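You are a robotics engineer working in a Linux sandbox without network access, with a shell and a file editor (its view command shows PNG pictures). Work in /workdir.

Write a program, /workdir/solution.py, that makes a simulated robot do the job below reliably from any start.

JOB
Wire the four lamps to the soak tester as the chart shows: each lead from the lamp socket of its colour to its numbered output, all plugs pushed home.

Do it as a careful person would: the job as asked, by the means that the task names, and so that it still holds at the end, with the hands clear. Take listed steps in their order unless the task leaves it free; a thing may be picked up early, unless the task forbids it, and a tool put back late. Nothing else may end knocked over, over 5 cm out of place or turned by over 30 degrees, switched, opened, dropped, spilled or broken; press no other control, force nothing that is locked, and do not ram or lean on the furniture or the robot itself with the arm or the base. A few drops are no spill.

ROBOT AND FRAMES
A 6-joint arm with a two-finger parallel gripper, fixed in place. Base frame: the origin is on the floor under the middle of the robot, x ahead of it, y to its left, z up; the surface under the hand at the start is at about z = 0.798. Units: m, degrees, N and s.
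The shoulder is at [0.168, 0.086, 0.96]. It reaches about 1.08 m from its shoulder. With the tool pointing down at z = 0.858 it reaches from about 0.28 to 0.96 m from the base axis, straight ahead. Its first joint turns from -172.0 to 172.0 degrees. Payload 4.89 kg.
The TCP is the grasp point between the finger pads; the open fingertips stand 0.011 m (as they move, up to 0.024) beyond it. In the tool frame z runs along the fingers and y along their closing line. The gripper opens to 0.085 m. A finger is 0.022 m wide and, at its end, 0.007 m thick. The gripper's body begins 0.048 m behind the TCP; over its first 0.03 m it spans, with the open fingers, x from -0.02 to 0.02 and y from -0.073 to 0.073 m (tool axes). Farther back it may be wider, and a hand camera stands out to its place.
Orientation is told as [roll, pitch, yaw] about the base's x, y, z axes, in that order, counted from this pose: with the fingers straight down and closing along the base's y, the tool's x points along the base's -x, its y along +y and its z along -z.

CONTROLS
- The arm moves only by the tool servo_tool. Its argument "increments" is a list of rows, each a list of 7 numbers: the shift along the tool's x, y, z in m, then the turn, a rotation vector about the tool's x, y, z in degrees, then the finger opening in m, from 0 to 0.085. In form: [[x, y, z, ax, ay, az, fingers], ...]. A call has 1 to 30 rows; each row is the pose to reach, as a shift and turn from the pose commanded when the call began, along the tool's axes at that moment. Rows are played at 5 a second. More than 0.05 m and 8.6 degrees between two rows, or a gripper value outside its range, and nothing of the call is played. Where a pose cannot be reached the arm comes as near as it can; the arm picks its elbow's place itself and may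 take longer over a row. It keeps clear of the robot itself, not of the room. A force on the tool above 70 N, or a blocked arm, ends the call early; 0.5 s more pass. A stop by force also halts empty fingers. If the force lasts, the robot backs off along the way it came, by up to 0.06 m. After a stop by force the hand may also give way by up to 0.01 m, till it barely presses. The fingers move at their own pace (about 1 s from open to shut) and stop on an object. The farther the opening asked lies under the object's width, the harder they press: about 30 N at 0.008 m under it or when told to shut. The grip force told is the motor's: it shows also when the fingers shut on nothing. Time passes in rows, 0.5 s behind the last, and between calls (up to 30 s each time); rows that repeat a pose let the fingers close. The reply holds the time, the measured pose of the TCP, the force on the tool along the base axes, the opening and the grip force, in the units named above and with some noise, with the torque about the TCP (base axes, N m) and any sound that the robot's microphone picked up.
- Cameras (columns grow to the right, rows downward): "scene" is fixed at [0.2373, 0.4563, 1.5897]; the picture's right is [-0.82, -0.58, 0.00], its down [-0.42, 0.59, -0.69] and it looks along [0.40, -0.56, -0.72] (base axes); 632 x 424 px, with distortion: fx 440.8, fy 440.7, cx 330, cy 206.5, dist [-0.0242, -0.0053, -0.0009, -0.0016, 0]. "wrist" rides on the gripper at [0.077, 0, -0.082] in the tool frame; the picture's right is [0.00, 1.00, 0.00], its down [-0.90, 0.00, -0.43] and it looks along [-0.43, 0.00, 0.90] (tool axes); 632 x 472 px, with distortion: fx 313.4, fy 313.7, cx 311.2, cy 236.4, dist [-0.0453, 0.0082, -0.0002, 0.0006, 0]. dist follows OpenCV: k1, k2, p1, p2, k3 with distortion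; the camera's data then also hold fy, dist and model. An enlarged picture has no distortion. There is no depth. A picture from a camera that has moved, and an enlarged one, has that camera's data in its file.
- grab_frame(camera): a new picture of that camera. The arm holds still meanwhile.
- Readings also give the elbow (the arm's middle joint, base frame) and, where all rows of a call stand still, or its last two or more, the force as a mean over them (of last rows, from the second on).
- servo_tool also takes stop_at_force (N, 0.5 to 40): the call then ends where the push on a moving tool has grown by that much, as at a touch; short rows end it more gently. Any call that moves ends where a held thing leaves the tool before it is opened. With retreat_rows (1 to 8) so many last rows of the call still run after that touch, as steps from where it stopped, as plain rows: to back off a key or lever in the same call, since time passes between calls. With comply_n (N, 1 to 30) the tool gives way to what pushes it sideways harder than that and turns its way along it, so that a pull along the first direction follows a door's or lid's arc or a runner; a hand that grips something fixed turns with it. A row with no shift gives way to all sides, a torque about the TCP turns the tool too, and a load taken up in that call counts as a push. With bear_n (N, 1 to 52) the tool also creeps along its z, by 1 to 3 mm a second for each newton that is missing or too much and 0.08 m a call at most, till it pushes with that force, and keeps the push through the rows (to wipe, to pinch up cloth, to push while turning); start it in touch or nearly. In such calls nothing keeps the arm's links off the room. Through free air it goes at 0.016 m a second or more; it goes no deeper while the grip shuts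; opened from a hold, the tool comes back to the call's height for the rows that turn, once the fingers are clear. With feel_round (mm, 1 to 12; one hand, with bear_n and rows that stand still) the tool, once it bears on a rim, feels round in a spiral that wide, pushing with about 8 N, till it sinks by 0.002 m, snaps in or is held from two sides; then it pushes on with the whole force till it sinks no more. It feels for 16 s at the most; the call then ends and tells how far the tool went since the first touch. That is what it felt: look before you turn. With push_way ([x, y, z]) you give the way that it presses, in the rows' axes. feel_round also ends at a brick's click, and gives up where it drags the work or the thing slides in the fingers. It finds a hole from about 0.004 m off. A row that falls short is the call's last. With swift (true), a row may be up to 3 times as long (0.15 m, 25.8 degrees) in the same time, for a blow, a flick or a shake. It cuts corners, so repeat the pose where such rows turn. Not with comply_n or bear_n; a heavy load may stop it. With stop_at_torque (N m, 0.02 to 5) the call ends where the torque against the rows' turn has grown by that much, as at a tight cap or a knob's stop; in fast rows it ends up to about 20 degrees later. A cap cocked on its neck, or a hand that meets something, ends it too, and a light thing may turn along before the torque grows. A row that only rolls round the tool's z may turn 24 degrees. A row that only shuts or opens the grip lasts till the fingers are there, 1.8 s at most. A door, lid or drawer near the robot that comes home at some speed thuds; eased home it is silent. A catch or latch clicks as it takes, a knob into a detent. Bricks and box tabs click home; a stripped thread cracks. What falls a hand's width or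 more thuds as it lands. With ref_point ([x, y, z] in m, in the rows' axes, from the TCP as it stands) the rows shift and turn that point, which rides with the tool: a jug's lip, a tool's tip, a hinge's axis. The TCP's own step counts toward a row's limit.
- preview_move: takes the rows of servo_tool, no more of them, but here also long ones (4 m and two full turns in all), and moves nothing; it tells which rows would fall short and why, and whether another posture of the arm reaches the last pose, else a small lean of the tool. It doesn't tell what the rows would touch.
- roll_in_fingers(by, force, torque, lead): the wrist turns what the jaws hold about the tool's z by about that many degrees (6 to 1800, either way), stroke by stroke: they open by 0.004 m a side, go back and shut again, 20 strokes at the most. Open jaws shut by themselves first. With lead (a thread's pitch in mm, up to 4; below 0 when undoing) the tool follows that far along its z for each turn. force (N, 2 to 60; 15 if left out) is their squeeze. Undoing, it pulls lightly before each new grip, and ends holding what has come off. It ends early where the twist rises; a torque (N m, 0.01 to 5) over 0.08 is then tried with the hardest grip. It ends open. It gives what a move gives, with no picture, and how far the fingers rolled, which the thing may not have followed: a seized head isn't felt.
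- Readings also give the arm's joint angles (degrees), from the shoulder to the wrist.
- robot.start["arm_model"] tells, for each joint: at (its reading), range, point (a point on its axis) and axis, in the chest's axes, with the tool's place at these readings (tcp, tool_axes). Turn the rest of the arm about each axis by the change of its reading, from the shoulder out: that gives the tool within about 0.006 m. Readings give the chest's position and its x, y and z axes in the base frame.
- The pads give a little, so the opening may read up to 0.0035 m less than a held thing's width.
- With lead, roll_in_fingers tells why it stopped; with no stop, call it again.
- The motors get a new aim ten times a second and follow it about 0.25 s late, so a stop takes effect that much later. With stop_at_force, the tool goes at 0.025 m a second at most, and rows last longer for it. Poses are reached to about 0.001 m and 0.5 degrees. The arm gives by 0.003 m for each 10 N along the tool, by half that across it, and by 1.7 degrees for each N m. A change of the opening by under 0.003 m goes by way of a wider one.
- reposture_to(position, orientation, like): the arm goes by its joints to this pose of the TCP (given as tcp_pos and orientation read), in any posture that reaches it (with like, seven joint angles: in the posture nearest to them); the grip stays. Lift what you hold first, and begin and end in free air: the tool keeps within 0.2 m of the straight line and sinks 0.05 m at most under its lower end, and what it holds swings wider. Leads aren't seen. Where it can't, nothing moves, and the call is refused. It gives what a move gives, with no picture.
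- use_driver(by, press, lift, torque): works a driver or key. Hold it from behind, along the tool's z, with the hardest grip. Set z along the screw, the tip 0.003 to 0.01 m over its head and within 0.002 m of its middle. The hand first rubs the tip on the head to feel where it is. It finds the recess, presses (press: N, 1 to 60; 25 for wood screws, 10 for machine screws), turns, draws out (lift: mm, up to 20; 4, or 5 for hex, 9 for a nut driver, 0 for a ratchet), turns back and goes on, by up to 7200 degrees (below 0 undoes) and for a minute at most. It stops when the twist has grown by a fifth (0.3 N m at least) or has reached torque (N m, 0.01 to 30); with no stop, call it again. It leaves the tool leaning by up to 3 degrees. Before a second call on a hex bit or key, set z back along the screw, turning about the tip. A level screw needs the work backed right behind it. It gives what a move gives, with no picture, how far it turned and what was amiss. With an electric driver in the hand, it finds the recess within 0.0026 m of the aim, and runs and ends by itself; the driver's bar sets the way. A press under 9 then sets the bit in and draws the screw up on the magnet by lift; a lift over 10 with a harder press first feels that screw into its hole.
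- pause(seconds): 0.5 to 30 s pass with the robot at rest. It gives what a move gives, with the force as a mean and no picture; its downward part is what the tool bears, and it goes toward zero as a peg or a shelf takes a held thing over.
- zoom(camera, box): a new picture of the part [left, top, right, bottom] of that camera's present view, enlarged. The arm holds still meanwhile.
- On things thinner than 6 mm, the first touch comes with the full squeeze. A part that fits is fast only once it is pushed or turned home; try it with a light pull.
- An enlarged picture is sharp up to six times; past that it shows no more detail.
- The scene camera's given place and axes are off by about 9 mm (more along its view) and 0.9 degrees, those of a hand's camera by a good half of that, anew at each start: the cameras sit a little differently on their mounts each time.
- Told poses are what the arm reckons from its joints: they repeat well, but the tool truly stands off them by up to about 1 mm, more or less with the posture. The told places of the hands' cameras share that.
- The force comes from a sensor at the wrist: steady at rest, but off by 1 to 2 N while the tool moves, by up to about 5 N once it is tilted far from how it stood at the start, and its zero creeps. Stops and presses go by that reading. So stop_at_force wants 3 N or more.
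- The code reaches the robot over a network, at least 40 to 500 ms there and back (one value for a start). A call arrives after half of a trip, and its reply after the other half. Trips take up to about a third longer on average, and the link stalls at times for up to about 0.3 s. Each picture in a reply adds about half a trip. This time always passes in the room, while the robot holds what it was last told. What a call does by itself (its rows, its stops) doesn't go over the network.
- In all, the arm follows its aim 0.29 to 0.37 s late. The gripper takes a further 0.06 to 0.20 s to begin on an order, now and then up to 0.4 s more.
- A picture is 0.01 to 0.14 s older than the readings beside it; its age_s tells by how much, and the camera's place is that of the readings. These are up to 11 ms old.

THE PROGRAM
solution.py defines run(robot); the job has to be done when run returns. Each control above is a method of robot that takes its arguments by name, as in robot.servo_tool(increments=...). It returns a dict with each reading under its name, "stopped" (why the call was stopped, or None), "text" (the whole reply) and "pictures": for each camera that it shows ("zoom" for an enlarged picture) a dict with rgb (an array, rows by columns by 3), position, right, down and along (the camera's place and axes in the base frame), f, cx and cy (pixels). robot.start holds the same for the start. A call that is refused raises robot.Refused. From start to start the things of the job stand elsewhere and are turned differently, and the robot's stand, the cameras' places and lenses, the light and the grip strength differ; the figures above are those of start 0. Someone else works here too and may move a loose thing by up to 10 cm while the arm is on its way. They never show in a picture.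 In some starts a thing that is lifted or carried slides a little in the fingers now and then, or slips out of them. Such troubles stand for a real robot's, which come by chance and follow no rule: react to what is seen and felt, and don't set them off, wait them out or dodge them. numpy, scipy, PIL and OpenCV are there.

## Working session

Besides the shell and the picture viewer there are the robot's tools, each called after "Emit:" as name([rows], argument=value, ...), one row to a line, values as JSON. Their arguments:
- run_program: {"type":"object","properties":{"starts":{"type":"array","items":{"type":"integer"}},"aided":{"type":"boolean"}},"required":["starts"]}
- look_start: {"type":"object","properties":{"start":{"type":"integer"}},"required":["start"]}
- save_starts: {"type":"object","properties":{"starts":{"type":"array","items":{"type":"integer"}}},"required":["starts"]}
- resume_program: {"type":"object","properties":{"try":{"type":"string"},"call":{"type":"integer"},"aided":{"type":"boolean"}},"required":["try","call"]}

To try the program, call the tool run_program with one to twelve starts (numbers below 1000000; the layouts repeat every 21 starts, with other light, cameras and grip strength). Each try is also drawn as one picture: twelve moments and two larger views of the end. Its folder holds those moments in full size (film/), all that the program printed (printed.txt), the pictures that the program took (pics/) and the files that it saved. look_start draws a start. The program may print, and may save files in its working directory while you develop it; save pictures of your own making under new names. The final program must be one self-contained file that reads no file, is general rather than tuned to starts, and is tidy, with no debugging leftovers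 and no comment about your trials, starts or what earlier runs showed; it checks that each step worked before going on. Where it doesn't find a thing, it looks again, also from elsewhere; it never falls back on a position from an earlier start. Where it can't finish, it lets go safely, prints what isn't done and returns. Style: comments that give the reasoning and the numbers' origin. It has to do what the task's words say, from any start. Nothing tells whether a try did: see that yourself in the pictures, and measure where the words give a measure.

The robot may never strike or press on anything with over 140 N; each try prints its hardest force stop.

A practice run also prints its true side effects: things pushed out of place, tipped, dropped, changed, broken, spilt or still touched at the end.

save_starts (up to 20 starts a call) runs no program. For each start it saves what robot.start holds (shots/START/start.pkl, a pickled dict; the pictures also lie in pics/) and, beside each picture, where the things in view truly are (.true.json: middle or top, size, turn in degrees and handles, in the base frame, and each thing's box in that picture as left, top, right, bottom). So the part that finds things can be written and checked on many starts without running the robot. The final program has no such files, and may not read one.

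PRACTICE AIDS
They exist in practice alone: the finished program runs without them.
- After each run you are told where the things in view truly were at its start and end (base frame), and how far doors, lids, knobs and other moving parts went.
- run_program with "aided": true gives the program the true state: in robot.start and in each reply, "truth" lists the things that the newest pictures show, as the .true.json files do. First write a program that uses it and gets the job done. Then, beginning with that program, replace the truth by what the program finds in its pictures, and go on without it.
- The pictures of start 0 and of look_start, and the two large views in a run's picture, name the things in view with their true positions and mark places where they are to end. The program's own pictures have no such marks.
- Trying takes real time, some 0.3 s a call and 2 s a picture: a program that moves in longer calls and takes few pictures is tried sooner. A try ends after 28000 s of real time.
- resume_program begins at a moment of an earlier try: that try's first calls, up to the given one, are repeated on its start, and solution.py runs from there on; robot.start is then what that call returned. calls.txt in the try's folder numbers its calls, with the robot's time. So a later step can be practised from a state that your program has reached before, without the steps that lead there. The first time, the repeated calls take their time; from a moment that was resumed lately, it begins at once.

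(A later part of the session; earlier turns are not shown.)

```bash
        """Take a lead that was left on the lamps by a plug, or else move it to the table."""
        colour = self.colour(socket)
        for y in (0.12, -0.12):
            for plug, (top, side) in self.plugs_on_lamps(colour, y):
                grip = self.missed(plug) < 2 and self.best_grip(plug, socket)
                if grip:
                    self.pick(grip, socket, side)
                    return True
        for y in (0.12, -0.12):
            if self.lay_out(colour, self.fixture.at([-0.1, y, STRIP_Z])):
                break
        return False

    def fetch(self, socket):
        """Take a loose lead of the socket's colour by one of its plugs."""
        if (self.strayed and self.fetch_from_lamps(socket)) or self.fetch_from_table(socket):
            self.strayed = False
            return
        self.strayed, colour = True, self.colour(socket)
        if any(self.lay_out(colour, place) for place in self.table_places(colour)):
            raise Trouble(f"a {colour} lead had to be moved by its cord first")
        raise Trouble(f"no loose {colour} lead can be had")

    # ---- moving a lead by its cord

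    def find_pinch(self, views, colour, near, within):
        """The pose that pinches a cord of this colour as near as can be to one of some places."""
        cords = {c: low_cords(*views, c, self.fixture) for c in COLOURS}
        x, y, _ = self.fixture.local(cords[colour]).T
        # Cords among the sockets belong to leads that are plugged in.
        points = cords[colour][(x > -0.215) & ((x < -0.03) | (np.abs(y) > 0.26))]
        distance = np.linalg.norm(points[:, None] - np.array(near), axis=2).min(1)
        order = [i for i in np.argsort(distance)[::3] if distance[i] < within]
        log("cords", len(cords[colour]), len(order))  # DEV
        return self.bench.pinch(points[order], np.vstack(list(cords.values())), ())

    def pinch(self, p, r):
        self.arm.opening = OPEN
        self.travel(p + 0.06 * UP, r)
        self.close_at(p, r)
        if not self.has_anything():
            raise Trouble("the fingers missed the cord")
        self.held = Plug([0, 0, TIP_Z], [1, 0, 0])

    def lay_out(self, colour, place):
        """Lift the lead at a place by its cord and lay it along a free lane of the table,
        where its plugs can be gripped.  False if there is no cord to be had."""
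        fixture = self.fixture
        views = [self.picture(place, heading, slant, 0.33, 0.16) for heading, slant in ((0, 10), (-90, 35))]
        ends = [plug.along(-0.04) for plug in self.loose_things(views[0], colour)[0]]
        pose = self.find_pinch(views, colour, ends or [place], 0.3)
        if pose is None:
            return False
        table = self.table_places(colour)[0]
        x, y, _ = fixture.local(self.loose_things(self.look_at_table(table), colour)[2]).T
        lanes = np.sign(fixture.local(table)[1]) * np.arange(0.33, 0.45, 0.01)
        lane = max(lanes, key=lambda lane: np.abs(y[x < 0.2] - lane).min(initial=0.05))
        self.pinch(*pose)
        # The lead may hang at its full length, 0.3 m, from the pinch.
        self.hoist(fixture.at([-0.09, lane, self.CARRY_Z + 0.03]), pose[1])
        self.arm.rest(4.0)
        paths = [[(fixture.at([-0.09, lane, TABLE_Z + 0.29]), pose[1]), (fixture.at([x, lane, TABLE_Z + 0.012]), pose[1])]
                 for x in (0.16, 0.1, 0.04, -0.02)]
        self.go(next((path for path in paths if self.bench.clear(path, self.held.centre)), paths[-1]),
                self.held.centre, step=0.02)
        self.withdraw()
        return True

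    def nudge(self, plug, views, anchor):
        """Lift a plug out of the hollow between two lamps by its cord and put it on a lamp.
        False if the cord cannot be had."""
        fixture = self.fixture
        pose = self.find_pinch(views, self.colour(anchor), [plug.along(-0.028)], 0.045)
        if pose is None:
            return False
        (p, r), (x, y, z) = pose, fixture.local(plug.centre)
        # The cord draws the plug to where it would lie by itself, straight before the anchor.
        wish = (2 * y + SOCKETS[anchor, 1]) / 3
        target = fixture.at([np.clip(x, -0.11, -0.09), min(
            (lamp + side for lamp in LAMP_Y for side in (0.018, -0.018)), key=lambda y: abs(y - wish)), z])
        end = p + target - plug.centre
        end[2] = max(p[2], fixture.pose[2] + STRIP_Z + TIP_Z) + 0.004
        rise = UP * (0.012 + 0.4 * np.linalg.norm((p - plug.centre)[:2]))  # the plug droops
        self.pinch(p, r)
        self.go([(np.r_[p[:2], end[2]] + rise, r), (end + rise, r), (end, r)], step=0.01)
        self.withdraw()
        return True

    # ---- laying the free end

    def lay(self, socket, tries):
        """Lift the lead clear, let its free end down on a lamp, and go on to the socket."""
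        arm, fixture, centre = self.arm, self.fixture, self.held.centre
        x, aside = self.LANDINGS[tries % len(self.LANDINGS)]
        target = fixture.at([x, min(LAMP_Y, key=lambda y: abs(y - SOCKETS[socket, 1])) + aside, STRIP_Z])
        final = self.plugging_axes(socket)
        heading = level(final[:, 2])

        def leaning(degrees):
            return turn(np.cross(UP, heading) * degrees) @ final

        # With the plug's back leaning 30 degrees, the cord falls clear of the hand, and the
        # free plug hangs in the camera's view, about this far from the held one.
        hang = 0.058 * heading - 0.21 * UP
        self.hoist(np.r_[(target - hang)[:2], fixture.pose[2] + self.CARRY_Z], leaning(30))
        arm.rest(8.0)  # the swing takes this long to die away
        if not self.has_plug():
            raise Trouble("the plug has slipped")
        down = target + (PLUG_HALF + PIN - 0.003) * UP - self.hanging(self.colour(socket), hang)
        arm.glide([down + 0.02 * UP, down], centre, step=0.012)
        # The hand then circles down about the standing plug, which tips over after it.  On a
        # wider circle the cord would drag the plug along; on a tighter one it would push it away.
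        end = fixture.sockets[socket] + 0.06 * UP
        first = unit(down - target)
        sweep = turn_of(turn_onto(first, unit(end - target)))
        self.go([(target + radius * turn(sweep * share) @ first, leaning(lean))
                 for share, radius, lean in ((0.25, 0.197, 30), (0.5, 0.187, 30), (0.75, 0.193, 15))]
                + [(end, final)], centre, step=0.02)

    def hoist(self, above, r):
        """Raise the held lead until it hangs free, then take it across to a place."""
        arm, fixture, centre = self.arm, self.fixture, self.held.centre
        start = (arm.aim_p + 0.03 * UP, arm.aim_r)
        q = arm.joints_along([start])
        y, z = fixture.local(arm.aim_p)[1], fixture.local(above)[2]
        for x in (-0.09, -0.04, 0.02) if q else ():
            for inward in (0.0, 0.5, 1.0):  # it must hang before it comes to the board's edge
                top = fixture.at([x, y - inward * (y - np.clip(y, -0.29, 0.29)), z])
                rising = arm.swing(top - r @ centre, r, start, q[0])
                if rising and self.bench.clear([start, *rising, (above - r @ centre, r)]):
                    arm.move([(*start, 0.015), *rising], step=0.03)
                    return arm.glide([above], centre)
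        raise Trouble("no clear way to lift the lead")

    def hanging(self, colour, hang):
        """Where the free plug hangs, from the held one; `hang` if it is not to be seen."""
        held = self.held.placed(self.arm.p, self.arm.r).centre
        view = self.camera.zoom(held + hang, 0.06)
        sockets = [self.bench.plug_in(socket) for socket in range(16)]
        for pixel, half_width in sorted(thick_spots(view, colour), key=lambda spot: -spot[1]):
            ray = view.rays(pixel)[0]
            guess = view.p + ray * (held[2] + hang[2] - view.p[2]) / ray[2]
            if (0.7 < half_width / (PLUG_R * view.scale(guess)) < 1.3 and not in_line(view, ray, sockets)
                    and np.linalg.norm(guess - held - hang) < 0.05):
                plug = fit_plug([view], colour, Plug(guess, -UP), reach=0.005, slack=(0.004, 5.0))
                return (plug.centre if plug.support > 0.6 else guess) - held
        return hang

    def carry_to(self, socket, anchor):
        """Take the second end to its socket, over the arches of the leads already there."""
        arm, r = self.arm, self.plugging_axes(socket)
        here, mouth = self.held.placed(arm.aim_p, arm.aim_r).centre, self.fixture.sockets[socket]
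        slack = here + 0.03 * UP + 0.015 * level(self.fixture.sockets[anchor] - here)
        top = mouth + 0.11 * UP - 0.03 * level(r[:, 2])
        self.go([(slack, arm.aim_r, 0.015), (top, r), (mouth + 0.07 * UP, r)], self.held.centre, step=0.025)

    # ---- plugging in

    def plugging_axes(self, socket):
        r = self.bench.plugging_axes(self.held, socket)
        if r is None:
            raise Trouble("the plug sits badly in the fingers")
        return r

    def line_up(self, socket):
        """Hover over the socket and measure the plug in the fingers.  Gives the socket's
        place, corrected sideways by the same picture, and the tool axes."""
        arm, mouth = self.arm, self.fixture.sockets[socket]
        for _ in range(4):
            r = self.plugging_axes(socket)
            arm.move([(mouth + 0.015 * UP, r)], self.held.tip, step=0.015, rest=2)
            view = self.camera.zoom(mouth + 0.022 * UP, 0.04)
            seen = fit_held(view, self.colour(socket), self.held.placed(arm.p, arm.r)) if self.has_plug() else None
            if seen is None:
                raise Trouble("the plug is not seen between the pads")
            seen, across = seen.seen_from(arm.p, arm.r), np.cross([0, 1, 0], self.held.pin)
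            depth, tilt = (seen.tip - self.held.tip) @ across, np.degrees(np.arcsin(seen.pin @ across))
            log("held: slide %.1f depth %.1f y %.1f tilt %.1f" % ((seen.tip - self.held.tip) @ self.held.pin * 1e3, depth * 1e3, seen.centre[1] * 1e3, tilt))  # DEV
            if abs(depth) < 0.0015 and abs(tilt) < 4:  # within the picture's doubt
                self.held = Plug(seen.centre - across * ((seen.centre - self.held.centre) @ across), self.held.pin)
                break
            self.held = Plug(seen.centre, seen.pin * [1, 0, 1])
        ring = find_ring(view, socket, mouth, 0.004)
        log("ring", None if ring is None else (ring - mouth) @ np.c_[level(r[:, 2]), r[:, 1]] * 1e3)  # DEV
        if ring is None:  # then the fingers' middle is the better guide
            self.held = Plug(self.held.centre * [1, 0, 1], self.held.pin)
            return mouth, r
        return mouth + r[:, 1] * ((ring - mouth) @ r[:, 1]), r

    def push(self, mouth, r, depth):
        """Aim the pin this deep into a socket; gives the depth reached.  The arm yields by
        about 0.45 mm for each newton, so the aim sets the force."""
        arm = self.arm
        poses = arm.rows([(mouth - depth * UP, r)], self.held.tip, 0.003)
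        if not arm.play(poses + poses[-1:] * 2) and not self.has_plug():
            raise Trouble(f"the plug left the fingers: {arm.stopped}")
        log("push", round(depth * 1e3, 1), (self.held.placed(arm.p, arm.r).tip - mouth) @ np.c_[level(r[:, 2]), r[:, 1], UP] * 1e3, arm.force)  # DEV
        return mouth[2] - self.held.placed(arm.p, arm.r).tip[2]

    def plug_in(self, socket):
        arm = self.arm
        mouth, r = self.line_up(socket)
        snaps = arm.sounds["snap"]
        # The picture tells least along the fingers' heading, so the pin tries that way first.
        for ahead, aside in ((0, 0), (2, 0), (-2, 0), (0, 2), (0, -2), (4, 0), (-4, 0),
                             (2, 2), (-2, -2), (2, -2), (-2, 2), (6, 0), (-6, 0)):
            aim = mouth + (ahead * level(r[:, 2]) + aside * r[:, 1]) * 1e-3
            lifted = np.r_[(arm.aim_p + arm.aim_r @ self.held.tip)[:2], mouth[2] + 0.003]
            arm.move([(lifted, r), (aim + 0.003 * UP, r)], self.held.tip, step=0.008)
            # The socket's face stops the pin within 1 mm; its mouth lets it in under about 6 N.
            depth = self.push(aim, r, 0.0045)
            if depth > 0.0026 or (depth > 0.001 and self.push(aim, r, 0.007) > 0.003):
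                break
        else:
            raise Trouble("the pin does not find the socket")
        # The plug snaps home under about 12 N.
        for depth in (0.0155, 0.019, 0.022):
            self.push(aim, r, depth)
            if arm.sounds["snap"] > snaps:
                break
        else:
            raise Trouble("the plug does not snap home")
        self.bench.seated.add(socket)
        self.push(aim, r, PIN + 0.0005)  # ease off, so that the opening hand does not spring
        self.withdraw()

    def unplug(self, socket):
        """Take hold of a seated plug and pull it out."""
        arm, plug = self.arm, self.bench.plug_in(socket)
        for slant in (SLANT, 35, 30):
            r = self.bench.plugging_axes(Grip(plug, self.fixture.x, slant).held, socket)
            if r is not None:
                break
        else:
            raise Trouble("there is no room to pull the plug")
        grip = Grip(plug, -level(r[:, 2]), slant)
        arm.opening = grip.opening
        self.travel(*grip.backed(BACK_OFF))
        if self.take(grip) or arm.width < PLUG_R:
            self.bench.seated.discard(socket)
        if self.held is None:
            raise Trouble("the fingers found no plug in the socket")
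        pops = arm.sounds["pop"]
        arm.play(arm.rows([(arm.aim_p + 0.025 * UP, arm.aim_r)], step=0.005))
        popped, arm.sounds["pop"] = arm.sounds["pop"] > pops, pops  # this pop is meant
        if not self.has_plug():
            if not popped:
                self.bench.seated.add(socket)
            raise Trouble("the plug slipped from the fingers")

    # ---- mishaps

    def set_down(self):
        """Lower what the fingers hold onto the table or the nearest lamp, to be gripped afresh."""
        arm, fixture = self.arm, self.fixture
        x, y, z = fixture.local(arm.aim_p)
        if abs(y) > 0.26:
            place = fixture.at([np.clip(x, -0.12, 0.15), np.sign(y) * max(abs(y), 0.32), TABLE_Z])
        else:
            place = fixture.at([-0.095, min(STRIP_Y, key=lambda strip: abs(strip - y)), STRIP_Z])
        # 8 mm to spare, as the plug may have turned in the fingers.
        grips = [Grip(Plug(place + (PLUG_R + 0.008) * UP, fixture.heading(h)), UP) for h in range(0, 360, 30)]
        risen = (arm.aim_p + max(0.03, 0.1 - z) * UP, arm.aim_r)
        for grip in sorted(grips, key=lambda grip: np.linalg.norm(turn_of(arm.aim_r.T @ grip.r))):
            for stations in ([risen, (grip.p + 0.07 * UP, grip.r), (grip.p, grip.r)], [(grip.p, grip.r)]):
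                if self.bench.clear(stations):
                    return arm.move(stations, step=0.025, rest=1)

    def recover(self):
        """After a mishap, get the hand empty and clear."""
        self.arm.rest(0.5)
        if self.held is not None:
            self.strayed = True
            try:
                if self.has_anything():
                    self.set_down()
            except self.mishaps as trouble:
                print(f"Setting the lead down: {trouble}.")
        self.withdraw()

    def attempt(self, what, step, *arguments):
        """Run a step; after a mishap in it, tell so and make ready for the next try."""
        try:
            step(*arguments)
            return True
        except self.mishaps as trouble:
            print(f"{what}: {trouble}.")
        try:
            if self.bench is not None:
                self.recover()
        except self.mishaps as trouble:
            print(f"Drawing back: {trouble}.")
        return False

    # ---- the order of work

    def first_end(self, output, anchor, tries):
        """Put a lead into the output, with its free end laid ready.  The lead is a loose one,
        or the one in socket `anchor`, whose free end cannot be had as it lies."""
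        if anchor is None:
            self.fetch(output)
        else:
            self.unplug(anchor)
        self.lay(output, tries)
        self.plug_in(output)

    def second_end(self, anchor, socket):
        """Put the free end of the lead in socket `anchor` into its own socket."""
        for _ in range(3):
            plug, views = next(((plug, views) for plug, views in self.plugs_on_lamps(self.colour(socket), SOCKETS[anchor, 1])
                                if np.linalg.norm(plug.centre - self.fixture.sockets[anchor]) < CORD_LENGTH), (None, None))
            if plug is None:
                break
            grip = self.missed(plug) < 2 and self.best_grip(plug, socket)
            if grip:
                self.pick(grip, socket, views[1])
                self.carry_to(socket, anchor)
                return self.plug_in(socket)
            if not self.nudge(plug, views, anchor):
                break
        self.hopeless = True
        raise Trouble("the free end cannot be gripped where it lies")

    def wire(self, output):
        """Connect one output to its lamp socket, from whatever state its lead is in."""
        lamp, seated, what = self.wiring[output], self.bench.seated, f"Output {output - 7}"
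        layings, fumbles, self.hopeless = 0, 0, False
        for _ in range(24):
            if self.arm.sounds.pop("pop", 0):  # some plug was pulled out by its cord
                self.attempt("Checking the plugs", self.inspect)
            anchor = next((socket for socket in (output, lamp) if socket in seated), None)
            if output in seated and lamp in seated:
                self.strayed = False
                return
            if anchor is None or self.hopeless or fumbles >= 4:
                self.attempt(what, self.first_end, output, anchor, layings)
                layings, fumbles, self.hopeless = layings + 1, 0, False
            else:
                self.attempt(what, self.second_end, anchor, output + lamp - anchor)
                fumbles += 1

    def inspect(self):
        """Look whether all plugs are still home.  One that is seen so from no side is put in anew."""
        doubtful = set(self.bench.seated)
        for heading, slant in ((0, 45), (-30, 40), (30, 40), (0, 28), (-60, 45), (60, 45)):
            for y in LAMP_Y:
                near = {socket for socket in doubtful if abs(SOCKETS[socket, 1] - y) < PITCH}
                if near:
                    view = self.picture(self.fixture.at([0.04, y, 0.025]), heading, slant, 0.27, 0.065)
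                    doubtful -= {s for s in near if stands_home(view, self.colour(s), self.fixture.sockets[s])}
                    log("inspect", heading, slant, y, near & doubtful)  # DEV
        for socket in doubtful:
            self.attempt("A plug that is not seen to be home", lambda: (self.unplug(socket), self.plug_in(socket)))

    def unwired(self):
        return [output for output, lamp in self.wiring.items() if not {output, lamp} <= self.bench.seated]

    def work(self):
        if not any(self.attempt("Finding the fixture and the chart", self.survey, aside) for aside in (0, 15, -15, 0)):
            return
        for _ in range(3):
            # From the last output to the first, so that the hand has the free ones to lean over.
            for output in sorted(self.unwired(), reverse=True):
                self.wire(output)
            if self.attempt("Checking the plugs", self.inspect) and not self.unwired():
                break
        self.attempt("Leaving", self.aim, self.fixture.at([0.04, 0, 0]), 0, 30, 0.42)


def run(robot):
    job = Job(robot)
    job.work()
    if not job.wiring:
        print("Not done: the lamp board or the chart could not be made out, so nothing was wired.")
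    for output in job.unwired():
        lamp = job.wiring[output]
        print(f"Not done: lamp {'ABCD'[lamp // 2]}, {job.colour(lamp)} lead, to output {output - 7}.")
    if job.wiring and not job.unwired():
        print("All eight leads are plugged in as the chart shows.")
E
python3 - <<'E'
def sub(path, old, new, count=1):
    s=open(path).read(); assert old in s, (path, old[:60]); open(path,'w').write(s.replace(old,new,count))
sub('/workdir/src/d_plug.py','''def in_line(view, ray, plugs):
    return any(np.linalg.norm(np.cross(plug.centre - view.p, ray)) < 0.012 for plug in plugs)''','''def in_line(view, ray, plugs, within=0.012):
    return any(np.linalg.norm(np.cross(plug.centre - view.p, ray)) < within for plug in plugs)''')
sub('/workdir/dev/debug.py','def _trace(','''def truth_near(c):
    f = _S["job"].fixture
    return [f"TRUE c={f.local(t['centre'])} yaw={(t['yaw'] - 90 - f.pose[3]) % 180:.0f} tilt={t['tilt']}" for t in _S["reply"].get("truth", []) if "plug" in t["name"] and np.linalg.norm(t["centre"] - c) < 0.03]
def _trace(''')
sub('/workdir/dev/debug.py','''            if "out of reach" in reply["text"]: log("REACH", reply["text"][:300])''','''            if "out of reach" in reply["text"]: log("REACH", [l for l in reply["text"].splitlines() if "reach" in l])
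            if "would fall short" in reply: log("PREVIEW", reply["would fall short"][:150])''')
sub('/workdir/dev/debug.py','''_S["reply"] = reply; _S["calls"]''','''_S["reply"] = reply if name != "preview_move" else _S.get("reply"); _S["calls"]''')
E
cat > dev/conf.py <<'E'


TRACE_IN = ["wire", "pick", "take", "lay", "plug_in", "unplug", "set_down", "nudge", "pinch", "lay_out", "inspect", "fetch_from_lamps"]
TRACE_OUT = ["hanging"]
E
cat tmp/t7.py | head -40
```

```text
exec(open('/workdir/tmp/t6.py').read().split("if __name__")[0])
for d,n,col in [('009_start3',9,'orange'),('009_start3',17,'blue'),('009_start3',18,'blue'),('009_start0',12,'blue'),('012_start0',9,'orange'),('012_start4',9,'orange')]:
    R=Run(d); v=R.p(n); p,r=toolpose(R,v)
    for dz,dx,tilt in ((0,0,0),(0.004,0.002,10),(-0.004,-0.003,-15)):
        g=Plug(held.centre+[dx,0,dz],turn([0,tilt,0])@held.pin).placed(p,r)
        t=time.time(); f=fit_held(v,col,g); t=time.time()-t
        if f is None: print(d,n,None); continue
        f=f.seen_from(p,r); acr=np.cross([0,1,0],held.pin)
        print(d,n,'slide %.2f depth %.2f y %.2f tilt %.1f  tipdepth %.2f'%((f.centre-held.centre)@held.pin*1e3,(f.centre-held.centre)@acr*1e3,f.centre[1]*1e3,np.degrees(np.arcsin(f.pin@acr)),(f.tip-held.tip)@acr*1e3),round(t,2))
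```

```bash
cd /workdir && ls && cat dev/build.sh && wc -l src/*.py && cat src/a_head.py src/b_arm.py
```

```text
dev
pics
runs
shots
solution.py
src
start0
tmp
#!/bin/bash
cd /workdir
if [ "$1" = clean ]; then cat src/*.py | grep -v '# DEV$' > solution.py; else cat src/*.py dev/conf.py $1 dev/debug.py > solution.py; fi
python3 -c "compile(open('solution.py').read(),'s','exec')" && wc -l solution.py
   82 src/a_head.py
  216 src/b_arm.py
  276 src/c_view.py
  279 src/d_plug.py
   72 src/e_chart.py
  179 src/f_plan.py
  640 src/g_job.py
 1744 total
"""Wire four lamps to the soak tester as the chart shows."""

import functools
import re
from collections import Counter

import cv2
import numpy as np
from scipy.ndimage import gaussian_filter1d, label, map_coordinates
from scipy.optimize import least_squares, linear_sum_assignment
from scipy.signal import convolve
from scipy.spatial.transform import Rotation

UP = np.array([0.0, 0.0, 1.0])
TOOL_DOWN = np.diag([-1.0, 1.0, -1.0])  # tool axes at orientation [0, 0, 0]

# The plug, measured in enlarged pictures: a coloured cylinder with the pin at
# its front and a black sleeve at its back.  Its "centre" is the cylinder's.
PLUG_R, PLUG_HALF, PIN, SLEEVE = 0.0075, 0.013, 0.010, 0.010
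CORD_R, CORD_LENGTH = 0.002, 0.255

# The fixture, triangulated from hand-camera pictures.  Its frame has the origin
# amid the row of lamp sockets, in their face; x runs to the tester, y along the
# row towards lamp A and output 1.  Where it stands is found anew in every run.
PITCH = 0.06
COLUMN_Y = 0.21 - PITCH * np.arange(8)
SOCKETS = np.array([[0.0, y, 0.0] for y in COLUMN_Y]
                   + [[0.08, y, 0.0048] for y in COLUMN_Y])
RING_R = [0.0149] * 8 + [0.0125] * 8
TABLE_Z, RIM_Z, STRIP_Z = -0.0561, 0.003, 0.011
LAMP_Y = (0.18, 0.06, -0.06, -0.18)
STRIP_Y = [y + side for y in LAMP_Y for side in (0.025, -0.025)]
# Its solid parts as boxes: x from, to; y from, to; top.
SOLIDS = np.array(
    [[-2.0, 2.0, -2.0, 2.0, TABLE_Z],                                # table
     [-0.215, 0.115, -0.252, 0.252, -0.045],                         # base board
     [0.055, 0.110, -0.247, 0.247, 0.0048],                          # tester
     [0.108, 0.116, -0.247, 0.247, 0.047]]                           # its number plate
    + [[-0.185, -0.045, y - 0.0515, y + 0.0515, RIM_Z] for y in LAMP_Y]
    + [[-0.180, -0.050, y - 0.0175, y + 0.0175, STRIP_Z] for y in STRIP_Y]
    + [[-0.018, 0.018, y - 0.049, y + 0.049, 0.0] for y in LAMP_Y]   # socket boxes
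    + [[-0.207, -0.022, y - 0.016, y + 0.016, 0.0] for y in LAMP_Y])  # lamp clamps

# The fingertips stand this far beyond the TCP at openings under 0.035 m.
TIP_Z, FINGER_HALF = 0.0237, 0.011


class Trouble(Exception):
    """A step did not work out; the caller looks again and retries."""


# ---------------------------------------------------------------- geometry

def unit(v):
    v = np.asarray(v, float)
    return v / np.linalg.norm(v, axis=-1, keepdims=True)


def turn(rotation_vector):
    """Rotation matrix of a rotation vector in degrees."""
    return Rotation.from_rotvec(np.asarray(rotation_vector, float), degrees=True).as_matrix()


def turn_of(matrix):
    return Rotation.from_matrix(matrix).as_rotvec(degrees=True)


def turn_onto(a, b):
    """The smallest rotation that takes direction a to direction b."""
    axis = np.cross(a, b)
    size = np.linalg.norm(axis)
    return turn(axis / max(size, 1e-12) * np.degrees(np.arctan2(size, a @ b)))


def level(v):
    return unit([v[0], v[1], 0.0])


def segment_distance(points, a, b):
    """Distance of points from the segment a-b."""
    t = np.clip((points - a) @ (b - a) / max((b - a) @ (b - a), 1e-12), 0, 1)
    return np.linalg.norm(points - a - t[..., None] * (b - a), axis=-1)


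# ---------------------------------------------------------------- the arm

class Kinematics:
    """The arm's model, used to see beforehand whether a move can be made."""

    def __init__(self, start):
        model = start["arm_model"]
        self.used = [i for i, axis in enumerate(model["axis"]) if np.any(axis)]
        chest, axes = np.array(start["chest position"]), np.array(start["chest axes"])
        self.at = np.array(model["at"])[self.used]
        self.low, self.high = np.array(model["range"])[self.used].T
        self.points = chest + np.array(model["point"])[self.used] @ axes
        self.axes = unit(np.array(model["axis"])[self.used] @ axes)
        self.tcp = chest + np.array(model["tcp"]) @ axes
        self.tool = Rotation.from_matrix((np.array(model["tool_axes"]) @ axes).T).as_matrix()

    def forward(self, q):
        """TCP, tool axes, and each joint's point and axis at joint angles q."""
        rot, shift = np.eye(3), np.zeros(3)
        points, axes = np.empty((6, 3)), np.empty((6, 3))
        for i, step in enumerate(turn(self.axes * (q - self.at)[:, None])):
            points[i], axes[i] = rot @ self.points[i] + shift, rot @ self.axes[i]
            rot = rot @ step
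            shift = points[i] - rot @ self.points[i]
        return rot @ self.tcp + shift, rot @ self.tool, points, axes

    def follow(self, q, position, rot):
        """Joint angles for a pose, reached from q; None if it is too near a limit."""
        q = np.array(q, float)
        least = 0.0 if self.margin(q) > 0 else self.margin(q) - 1  # an arm at a limit may leave it
        for _ in range(40):
            p, r, points, axes = self.forward(q)
            error = np.r_[position - p, np.radians(turn_of(rot @ r.T))]
            if np.abs(error).max() < 5e-4:
                return q if self.margin(q) > least else None
            jacobian = np.vstack([np.cross(axes, p - points).T, axes.T])
            step = jacobian.T @ np.linalg.solve(jacobian @ jacobian.T + 1e-4 * np.eye(6), error)
            q += np.degrees(step) * min(1.0, 0.4 / np.abs(step).max())
        return None

    def margin(self, q):
        """Degrees to spare.  The model is good to 6 mm only, so the elbow stays
        18 degrees bent; the wrist stays 20 degrees off its singular posture."""
        return min((q - self.low).min() - 6, (self.high - q).min() - 6,
                   q[2] - 18, q[4] - 20, 160 - q[4])

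    def solve(self, position, rot):
        """Joint angles for a pose in the posture of the start, whatever the way there."""
        wrist = position - 0.24 * rot[:, 2] - self.points[0]
        bearing = np.degrees(np.arctan2(wrist[1], wrist[0]) - np.arcsin(
            min(0.9, 0.134 / np.hypot(wrist[0], wrist[1]))))  # 0.134: the wrist's side offset
        q = np.array([bearing, 20.0, 90.0, 110.0, 90.0, 0.0])
        _, r, _, axes = self.forward(q)
        twist = turn_of(turn_onto(rot[:, 2], r[:, 2]) @ rot @ r.T) @ axes[5]
        for spin in (twist, twist - 360 * np.sign(twist)):
            q[5] = spin
            found = self.follow(q, position, rot) if abs(spin) < 230 else None
            if found is not None:
                return found
        return None

    def balls(self, q):
        """Balls (x, y, z, radius) round the forearm's end and the wrist joints."""
        _, _, points, axes = self.forward(q)
        elbow, first, second, third = points[2:]
        forearm = [first + 0.3 * (elbow - first), first, first + 0.35 * (first - second)]
        wrist = [(first + second) / 2, second, second + 0.2 * (second - third),
                 (second + third) / 2, third, third - 0.02 * axes[5], third + 0.05 * axes[5]]
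        return np.c_[forearm + wrist, [0.075] * len(forearm) + [0.052] * len(wrist)]


@functools.lru_cache
def hand_balls(opening):
    """Balls (x, y, z, radius) in tool axes that fill the hand and its camera,
    after the given finger sizes and pictures of the linkage."""
    half = opening / 2
    balls = [[0, 0, -0.095, 0.042], [0, 0, -0.13, 0.042], [0, 0, -0.16, 0.042],
             [0, 0, -0.07, 0.026], [-0.04, 0, -0.115, 0.018],
             [0.082, 0, -0.093, 0.021], [0.055, 0, -0.11, 0.015]]
    for side in (-1, 1):
        for x in (-0.009, 0.0, 0.009):
            balls += [[x, side * (half + y), TIP_Z - 0.002, 0.002] for y in (0.002, 0.005)]
            balls += [[x * 0.8, side * (half + 0.004), TIP_Z - z, 0.004] for z in (0.009, 0.018)]
        for x in (-0.006, 0.006):
            balls += [[x, side * (half + 0.006), -0.004, 0.006],
                      [x, side * (half + 0.011), -0.019, 0.008],
                      [x, side * (half + 0.025), -0.028, 0.008],
                      [x * 2, side * (half / 2 + 0.012), -0.042, 0.009]]
        balls += [[0, side * (half * 0.75 + 0.034), -0.041, 0.01],
                  [0, side * (half * 0.5 + 0.044), -0.055, 0.01],
                  [0, side * (half * 0.2 + 0.056), -0.07, 0.011],
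                  [0, side * 0.044, -0.078, 0.012]]
    return np.array(balls, float)


class Arm:
    """Moves the tool.  Rows count from the commanded pose, so that is kept here."""

    ROW_M, ROW_DEG, ROWS = 0.049, 8.4, 30  # just under servo_tool's limits

    def __init__(self, robot):
        self.robot = robot
        self.model = Kinematics(robot.start)
        self.sounds = Counter()  # how often each sound was heard
        self.take(robot.start)
        self.aim_p, self.aim_r = self.p, self.r
        self.opening = min(robot.start["width"], 0.085)

    def take(self, reply):
        self.p = np.array(reply["tcp_pos"])
        self.r = Rotation.from_euler("xyz", reply["orientation"], degrees=True).as_matrix() @ TOOL_DOWN
        self.q = np.array(reply["joint angles"])[self.model.used]
        self.force = np.array(reply.get("mean force", reply["contact_force"]))
        self.width = reply["width"]
        self.stopped = reply["stopped"]
        for line in re.findall(r"heard: (.*)", reply["text"]):
            self.sounds.update(re.findall(r"snap|pop", line))

    def row(self, p, r):
        return [*map(float, self.aim_r.T @ (p - self.aim_p)), *map(float, turn_of(self.aim_r.T @ r)),
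                float(self.opening)]

    def allows(self, poses):
        """Ask the robot whether it can follow the poses; the model does not show its stand."""
        stride = -(-len(poses) // self.ROWS)
        rows = np.array([self.row(p, r) for p, r in poses[::-stride][::-1]])
        for last, spin in zip(rows[:, 3:6], rows[1:, 3:6]):
            if np.linalg.norm(spin - last) > 180:  # go on turning the same way past half a turn
                spin *= 1 - 360 / np.linalg.norm(spin)
        return "would fall short" not in self.robot.preview_move(increments=rows.tolist())

    def play(self, poses, **options):
        """Run the poses as rows; False if the robot ended them early."""
        while poses:
            rows = []
            for p, r in poses[:self.ROWS]:
                if rows and np.linalg.norm(rows[-1][3:6]) > 150:  # rotation vectors wrap at 180
                    break
                rows.append(self.row(p, r))
            reply = self.robot.servo_tool(increments=rows, **options)
            self.take(reply)
            if self.stopped or "out of reach" in reply["text"]:
                self.aim_p, self.aim_r = self.p, self.r
                self.stopped = self.stopped or "out of reach"
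                return False
            self.aim_p, self.aim_r = poses[len(rows) - 1]
            poses = poses[len(rows):]
        return True

    def rows(self, stations, point=np.zeros(3), step=ROW_M, start=None):
        """Poses that take a point of the tool along straight lines.  A station is
        (place, tool axes) or (place, tool axes, step)."""
        last_p, last_r = start or (self.aim_p, self.aim_r)
        poses = []
        for station in stations:
            place, rot = station[:2]
            origin, spin = last_p + last_r @ point, turn_of(last_r.T @ rot)
            angle = np.linalg.norm(spin)
            length = np.linalg.norm(place - origin) + np.radians(angle) * np.linalg.norm(point)
            count = int(np.ceil(max(length / (station[2:] or [step])[0], angle / self.ROW_DEG, 1e-6)))
            for t in np.arange(1, count + 1) / count:
                r = last_r @ turn(spin * t)
                poses.append((origin + (place - origin) * t - r @ point, r))
            last_p, last_r = poses[-1]
        return poses

    def joints_along(self, poses, q=None):
        """The joint angles at each pose, or None if the arm cannot follow them."""
        q, found = self.q if q is None else q, []
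        for p, r in poses:
            q = self.model.follow(q, p, r)
            if q is None:
                return None
            found.append(q)
        return found

    def move(self, stations, point=np.zeros(3), step=ROW_M, rest=0):
        poses = self.rows(stations, point, step)
        if not self.play(poses + poses[-1:] * rest):
            raise Trouble(f"a move ended early: {self.stopped}")

    def glide(self, places, point, step=0.04):
        """Take a point of the tool through places without setting a hanging lead swinging:
        the path is averaged twice over the swing's period of 0.9 s, which is 4.5 rows."""
        path = np.array([p for p, _ in self.rows([(place, self.aim_r) for place in places], point, step)])
        period = np.array([0.25, 1, 1, 1, 1, 0.25]) / 4.5
        steps = convolve(np.diff(path, axis=0, prepend=[self.aim_p]), np.convolve(period, period)[:, None])
        self.move([(p, self.aim_r) for p in self.aim_p + np.cumsum(steps, axis=0)])

    def rest(self, seconds):
        self.take(self.robot.pause(seconds=seconds))

    def grip(self, opening):
        self.opening = opening
        self.play([(self.aim_p, self.aim_r)])

    def swing(self, p, r, start=None, q=None):
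        """Stations to a pose.  They turn the tool the way the joints allow, which
        may be the long way round, and bow in where the line leaves the reach."""
        from_p, from_r = start or (self.aim_p, self.aim_r)
        q = self.q if q is None else q
        goal = self.model.solve(p, r)
        if goal is None:
            return None
        options = [[(p, r)]]
        middle = [self.model.forward(q + (goal - q) * t)[:2] for t in (0.25, 0.5, 0.75)]
        options.append([(from_p + (p - from_p) * t, m[1]) for t, m in zip((0.25, 0.5, 0.75), middle)]
                       + [(p, r)])
        options.append([(np.maximum(m[0], [-9, -9, min(from_p[2], p[2])]), m[1]) for m in middle]
                       + [(p, r)])
        for stations in options:
            if self.joints_along(self.rows(stations, start=(from_p, from_r)), q) is not None:
                return stations
        return None
```

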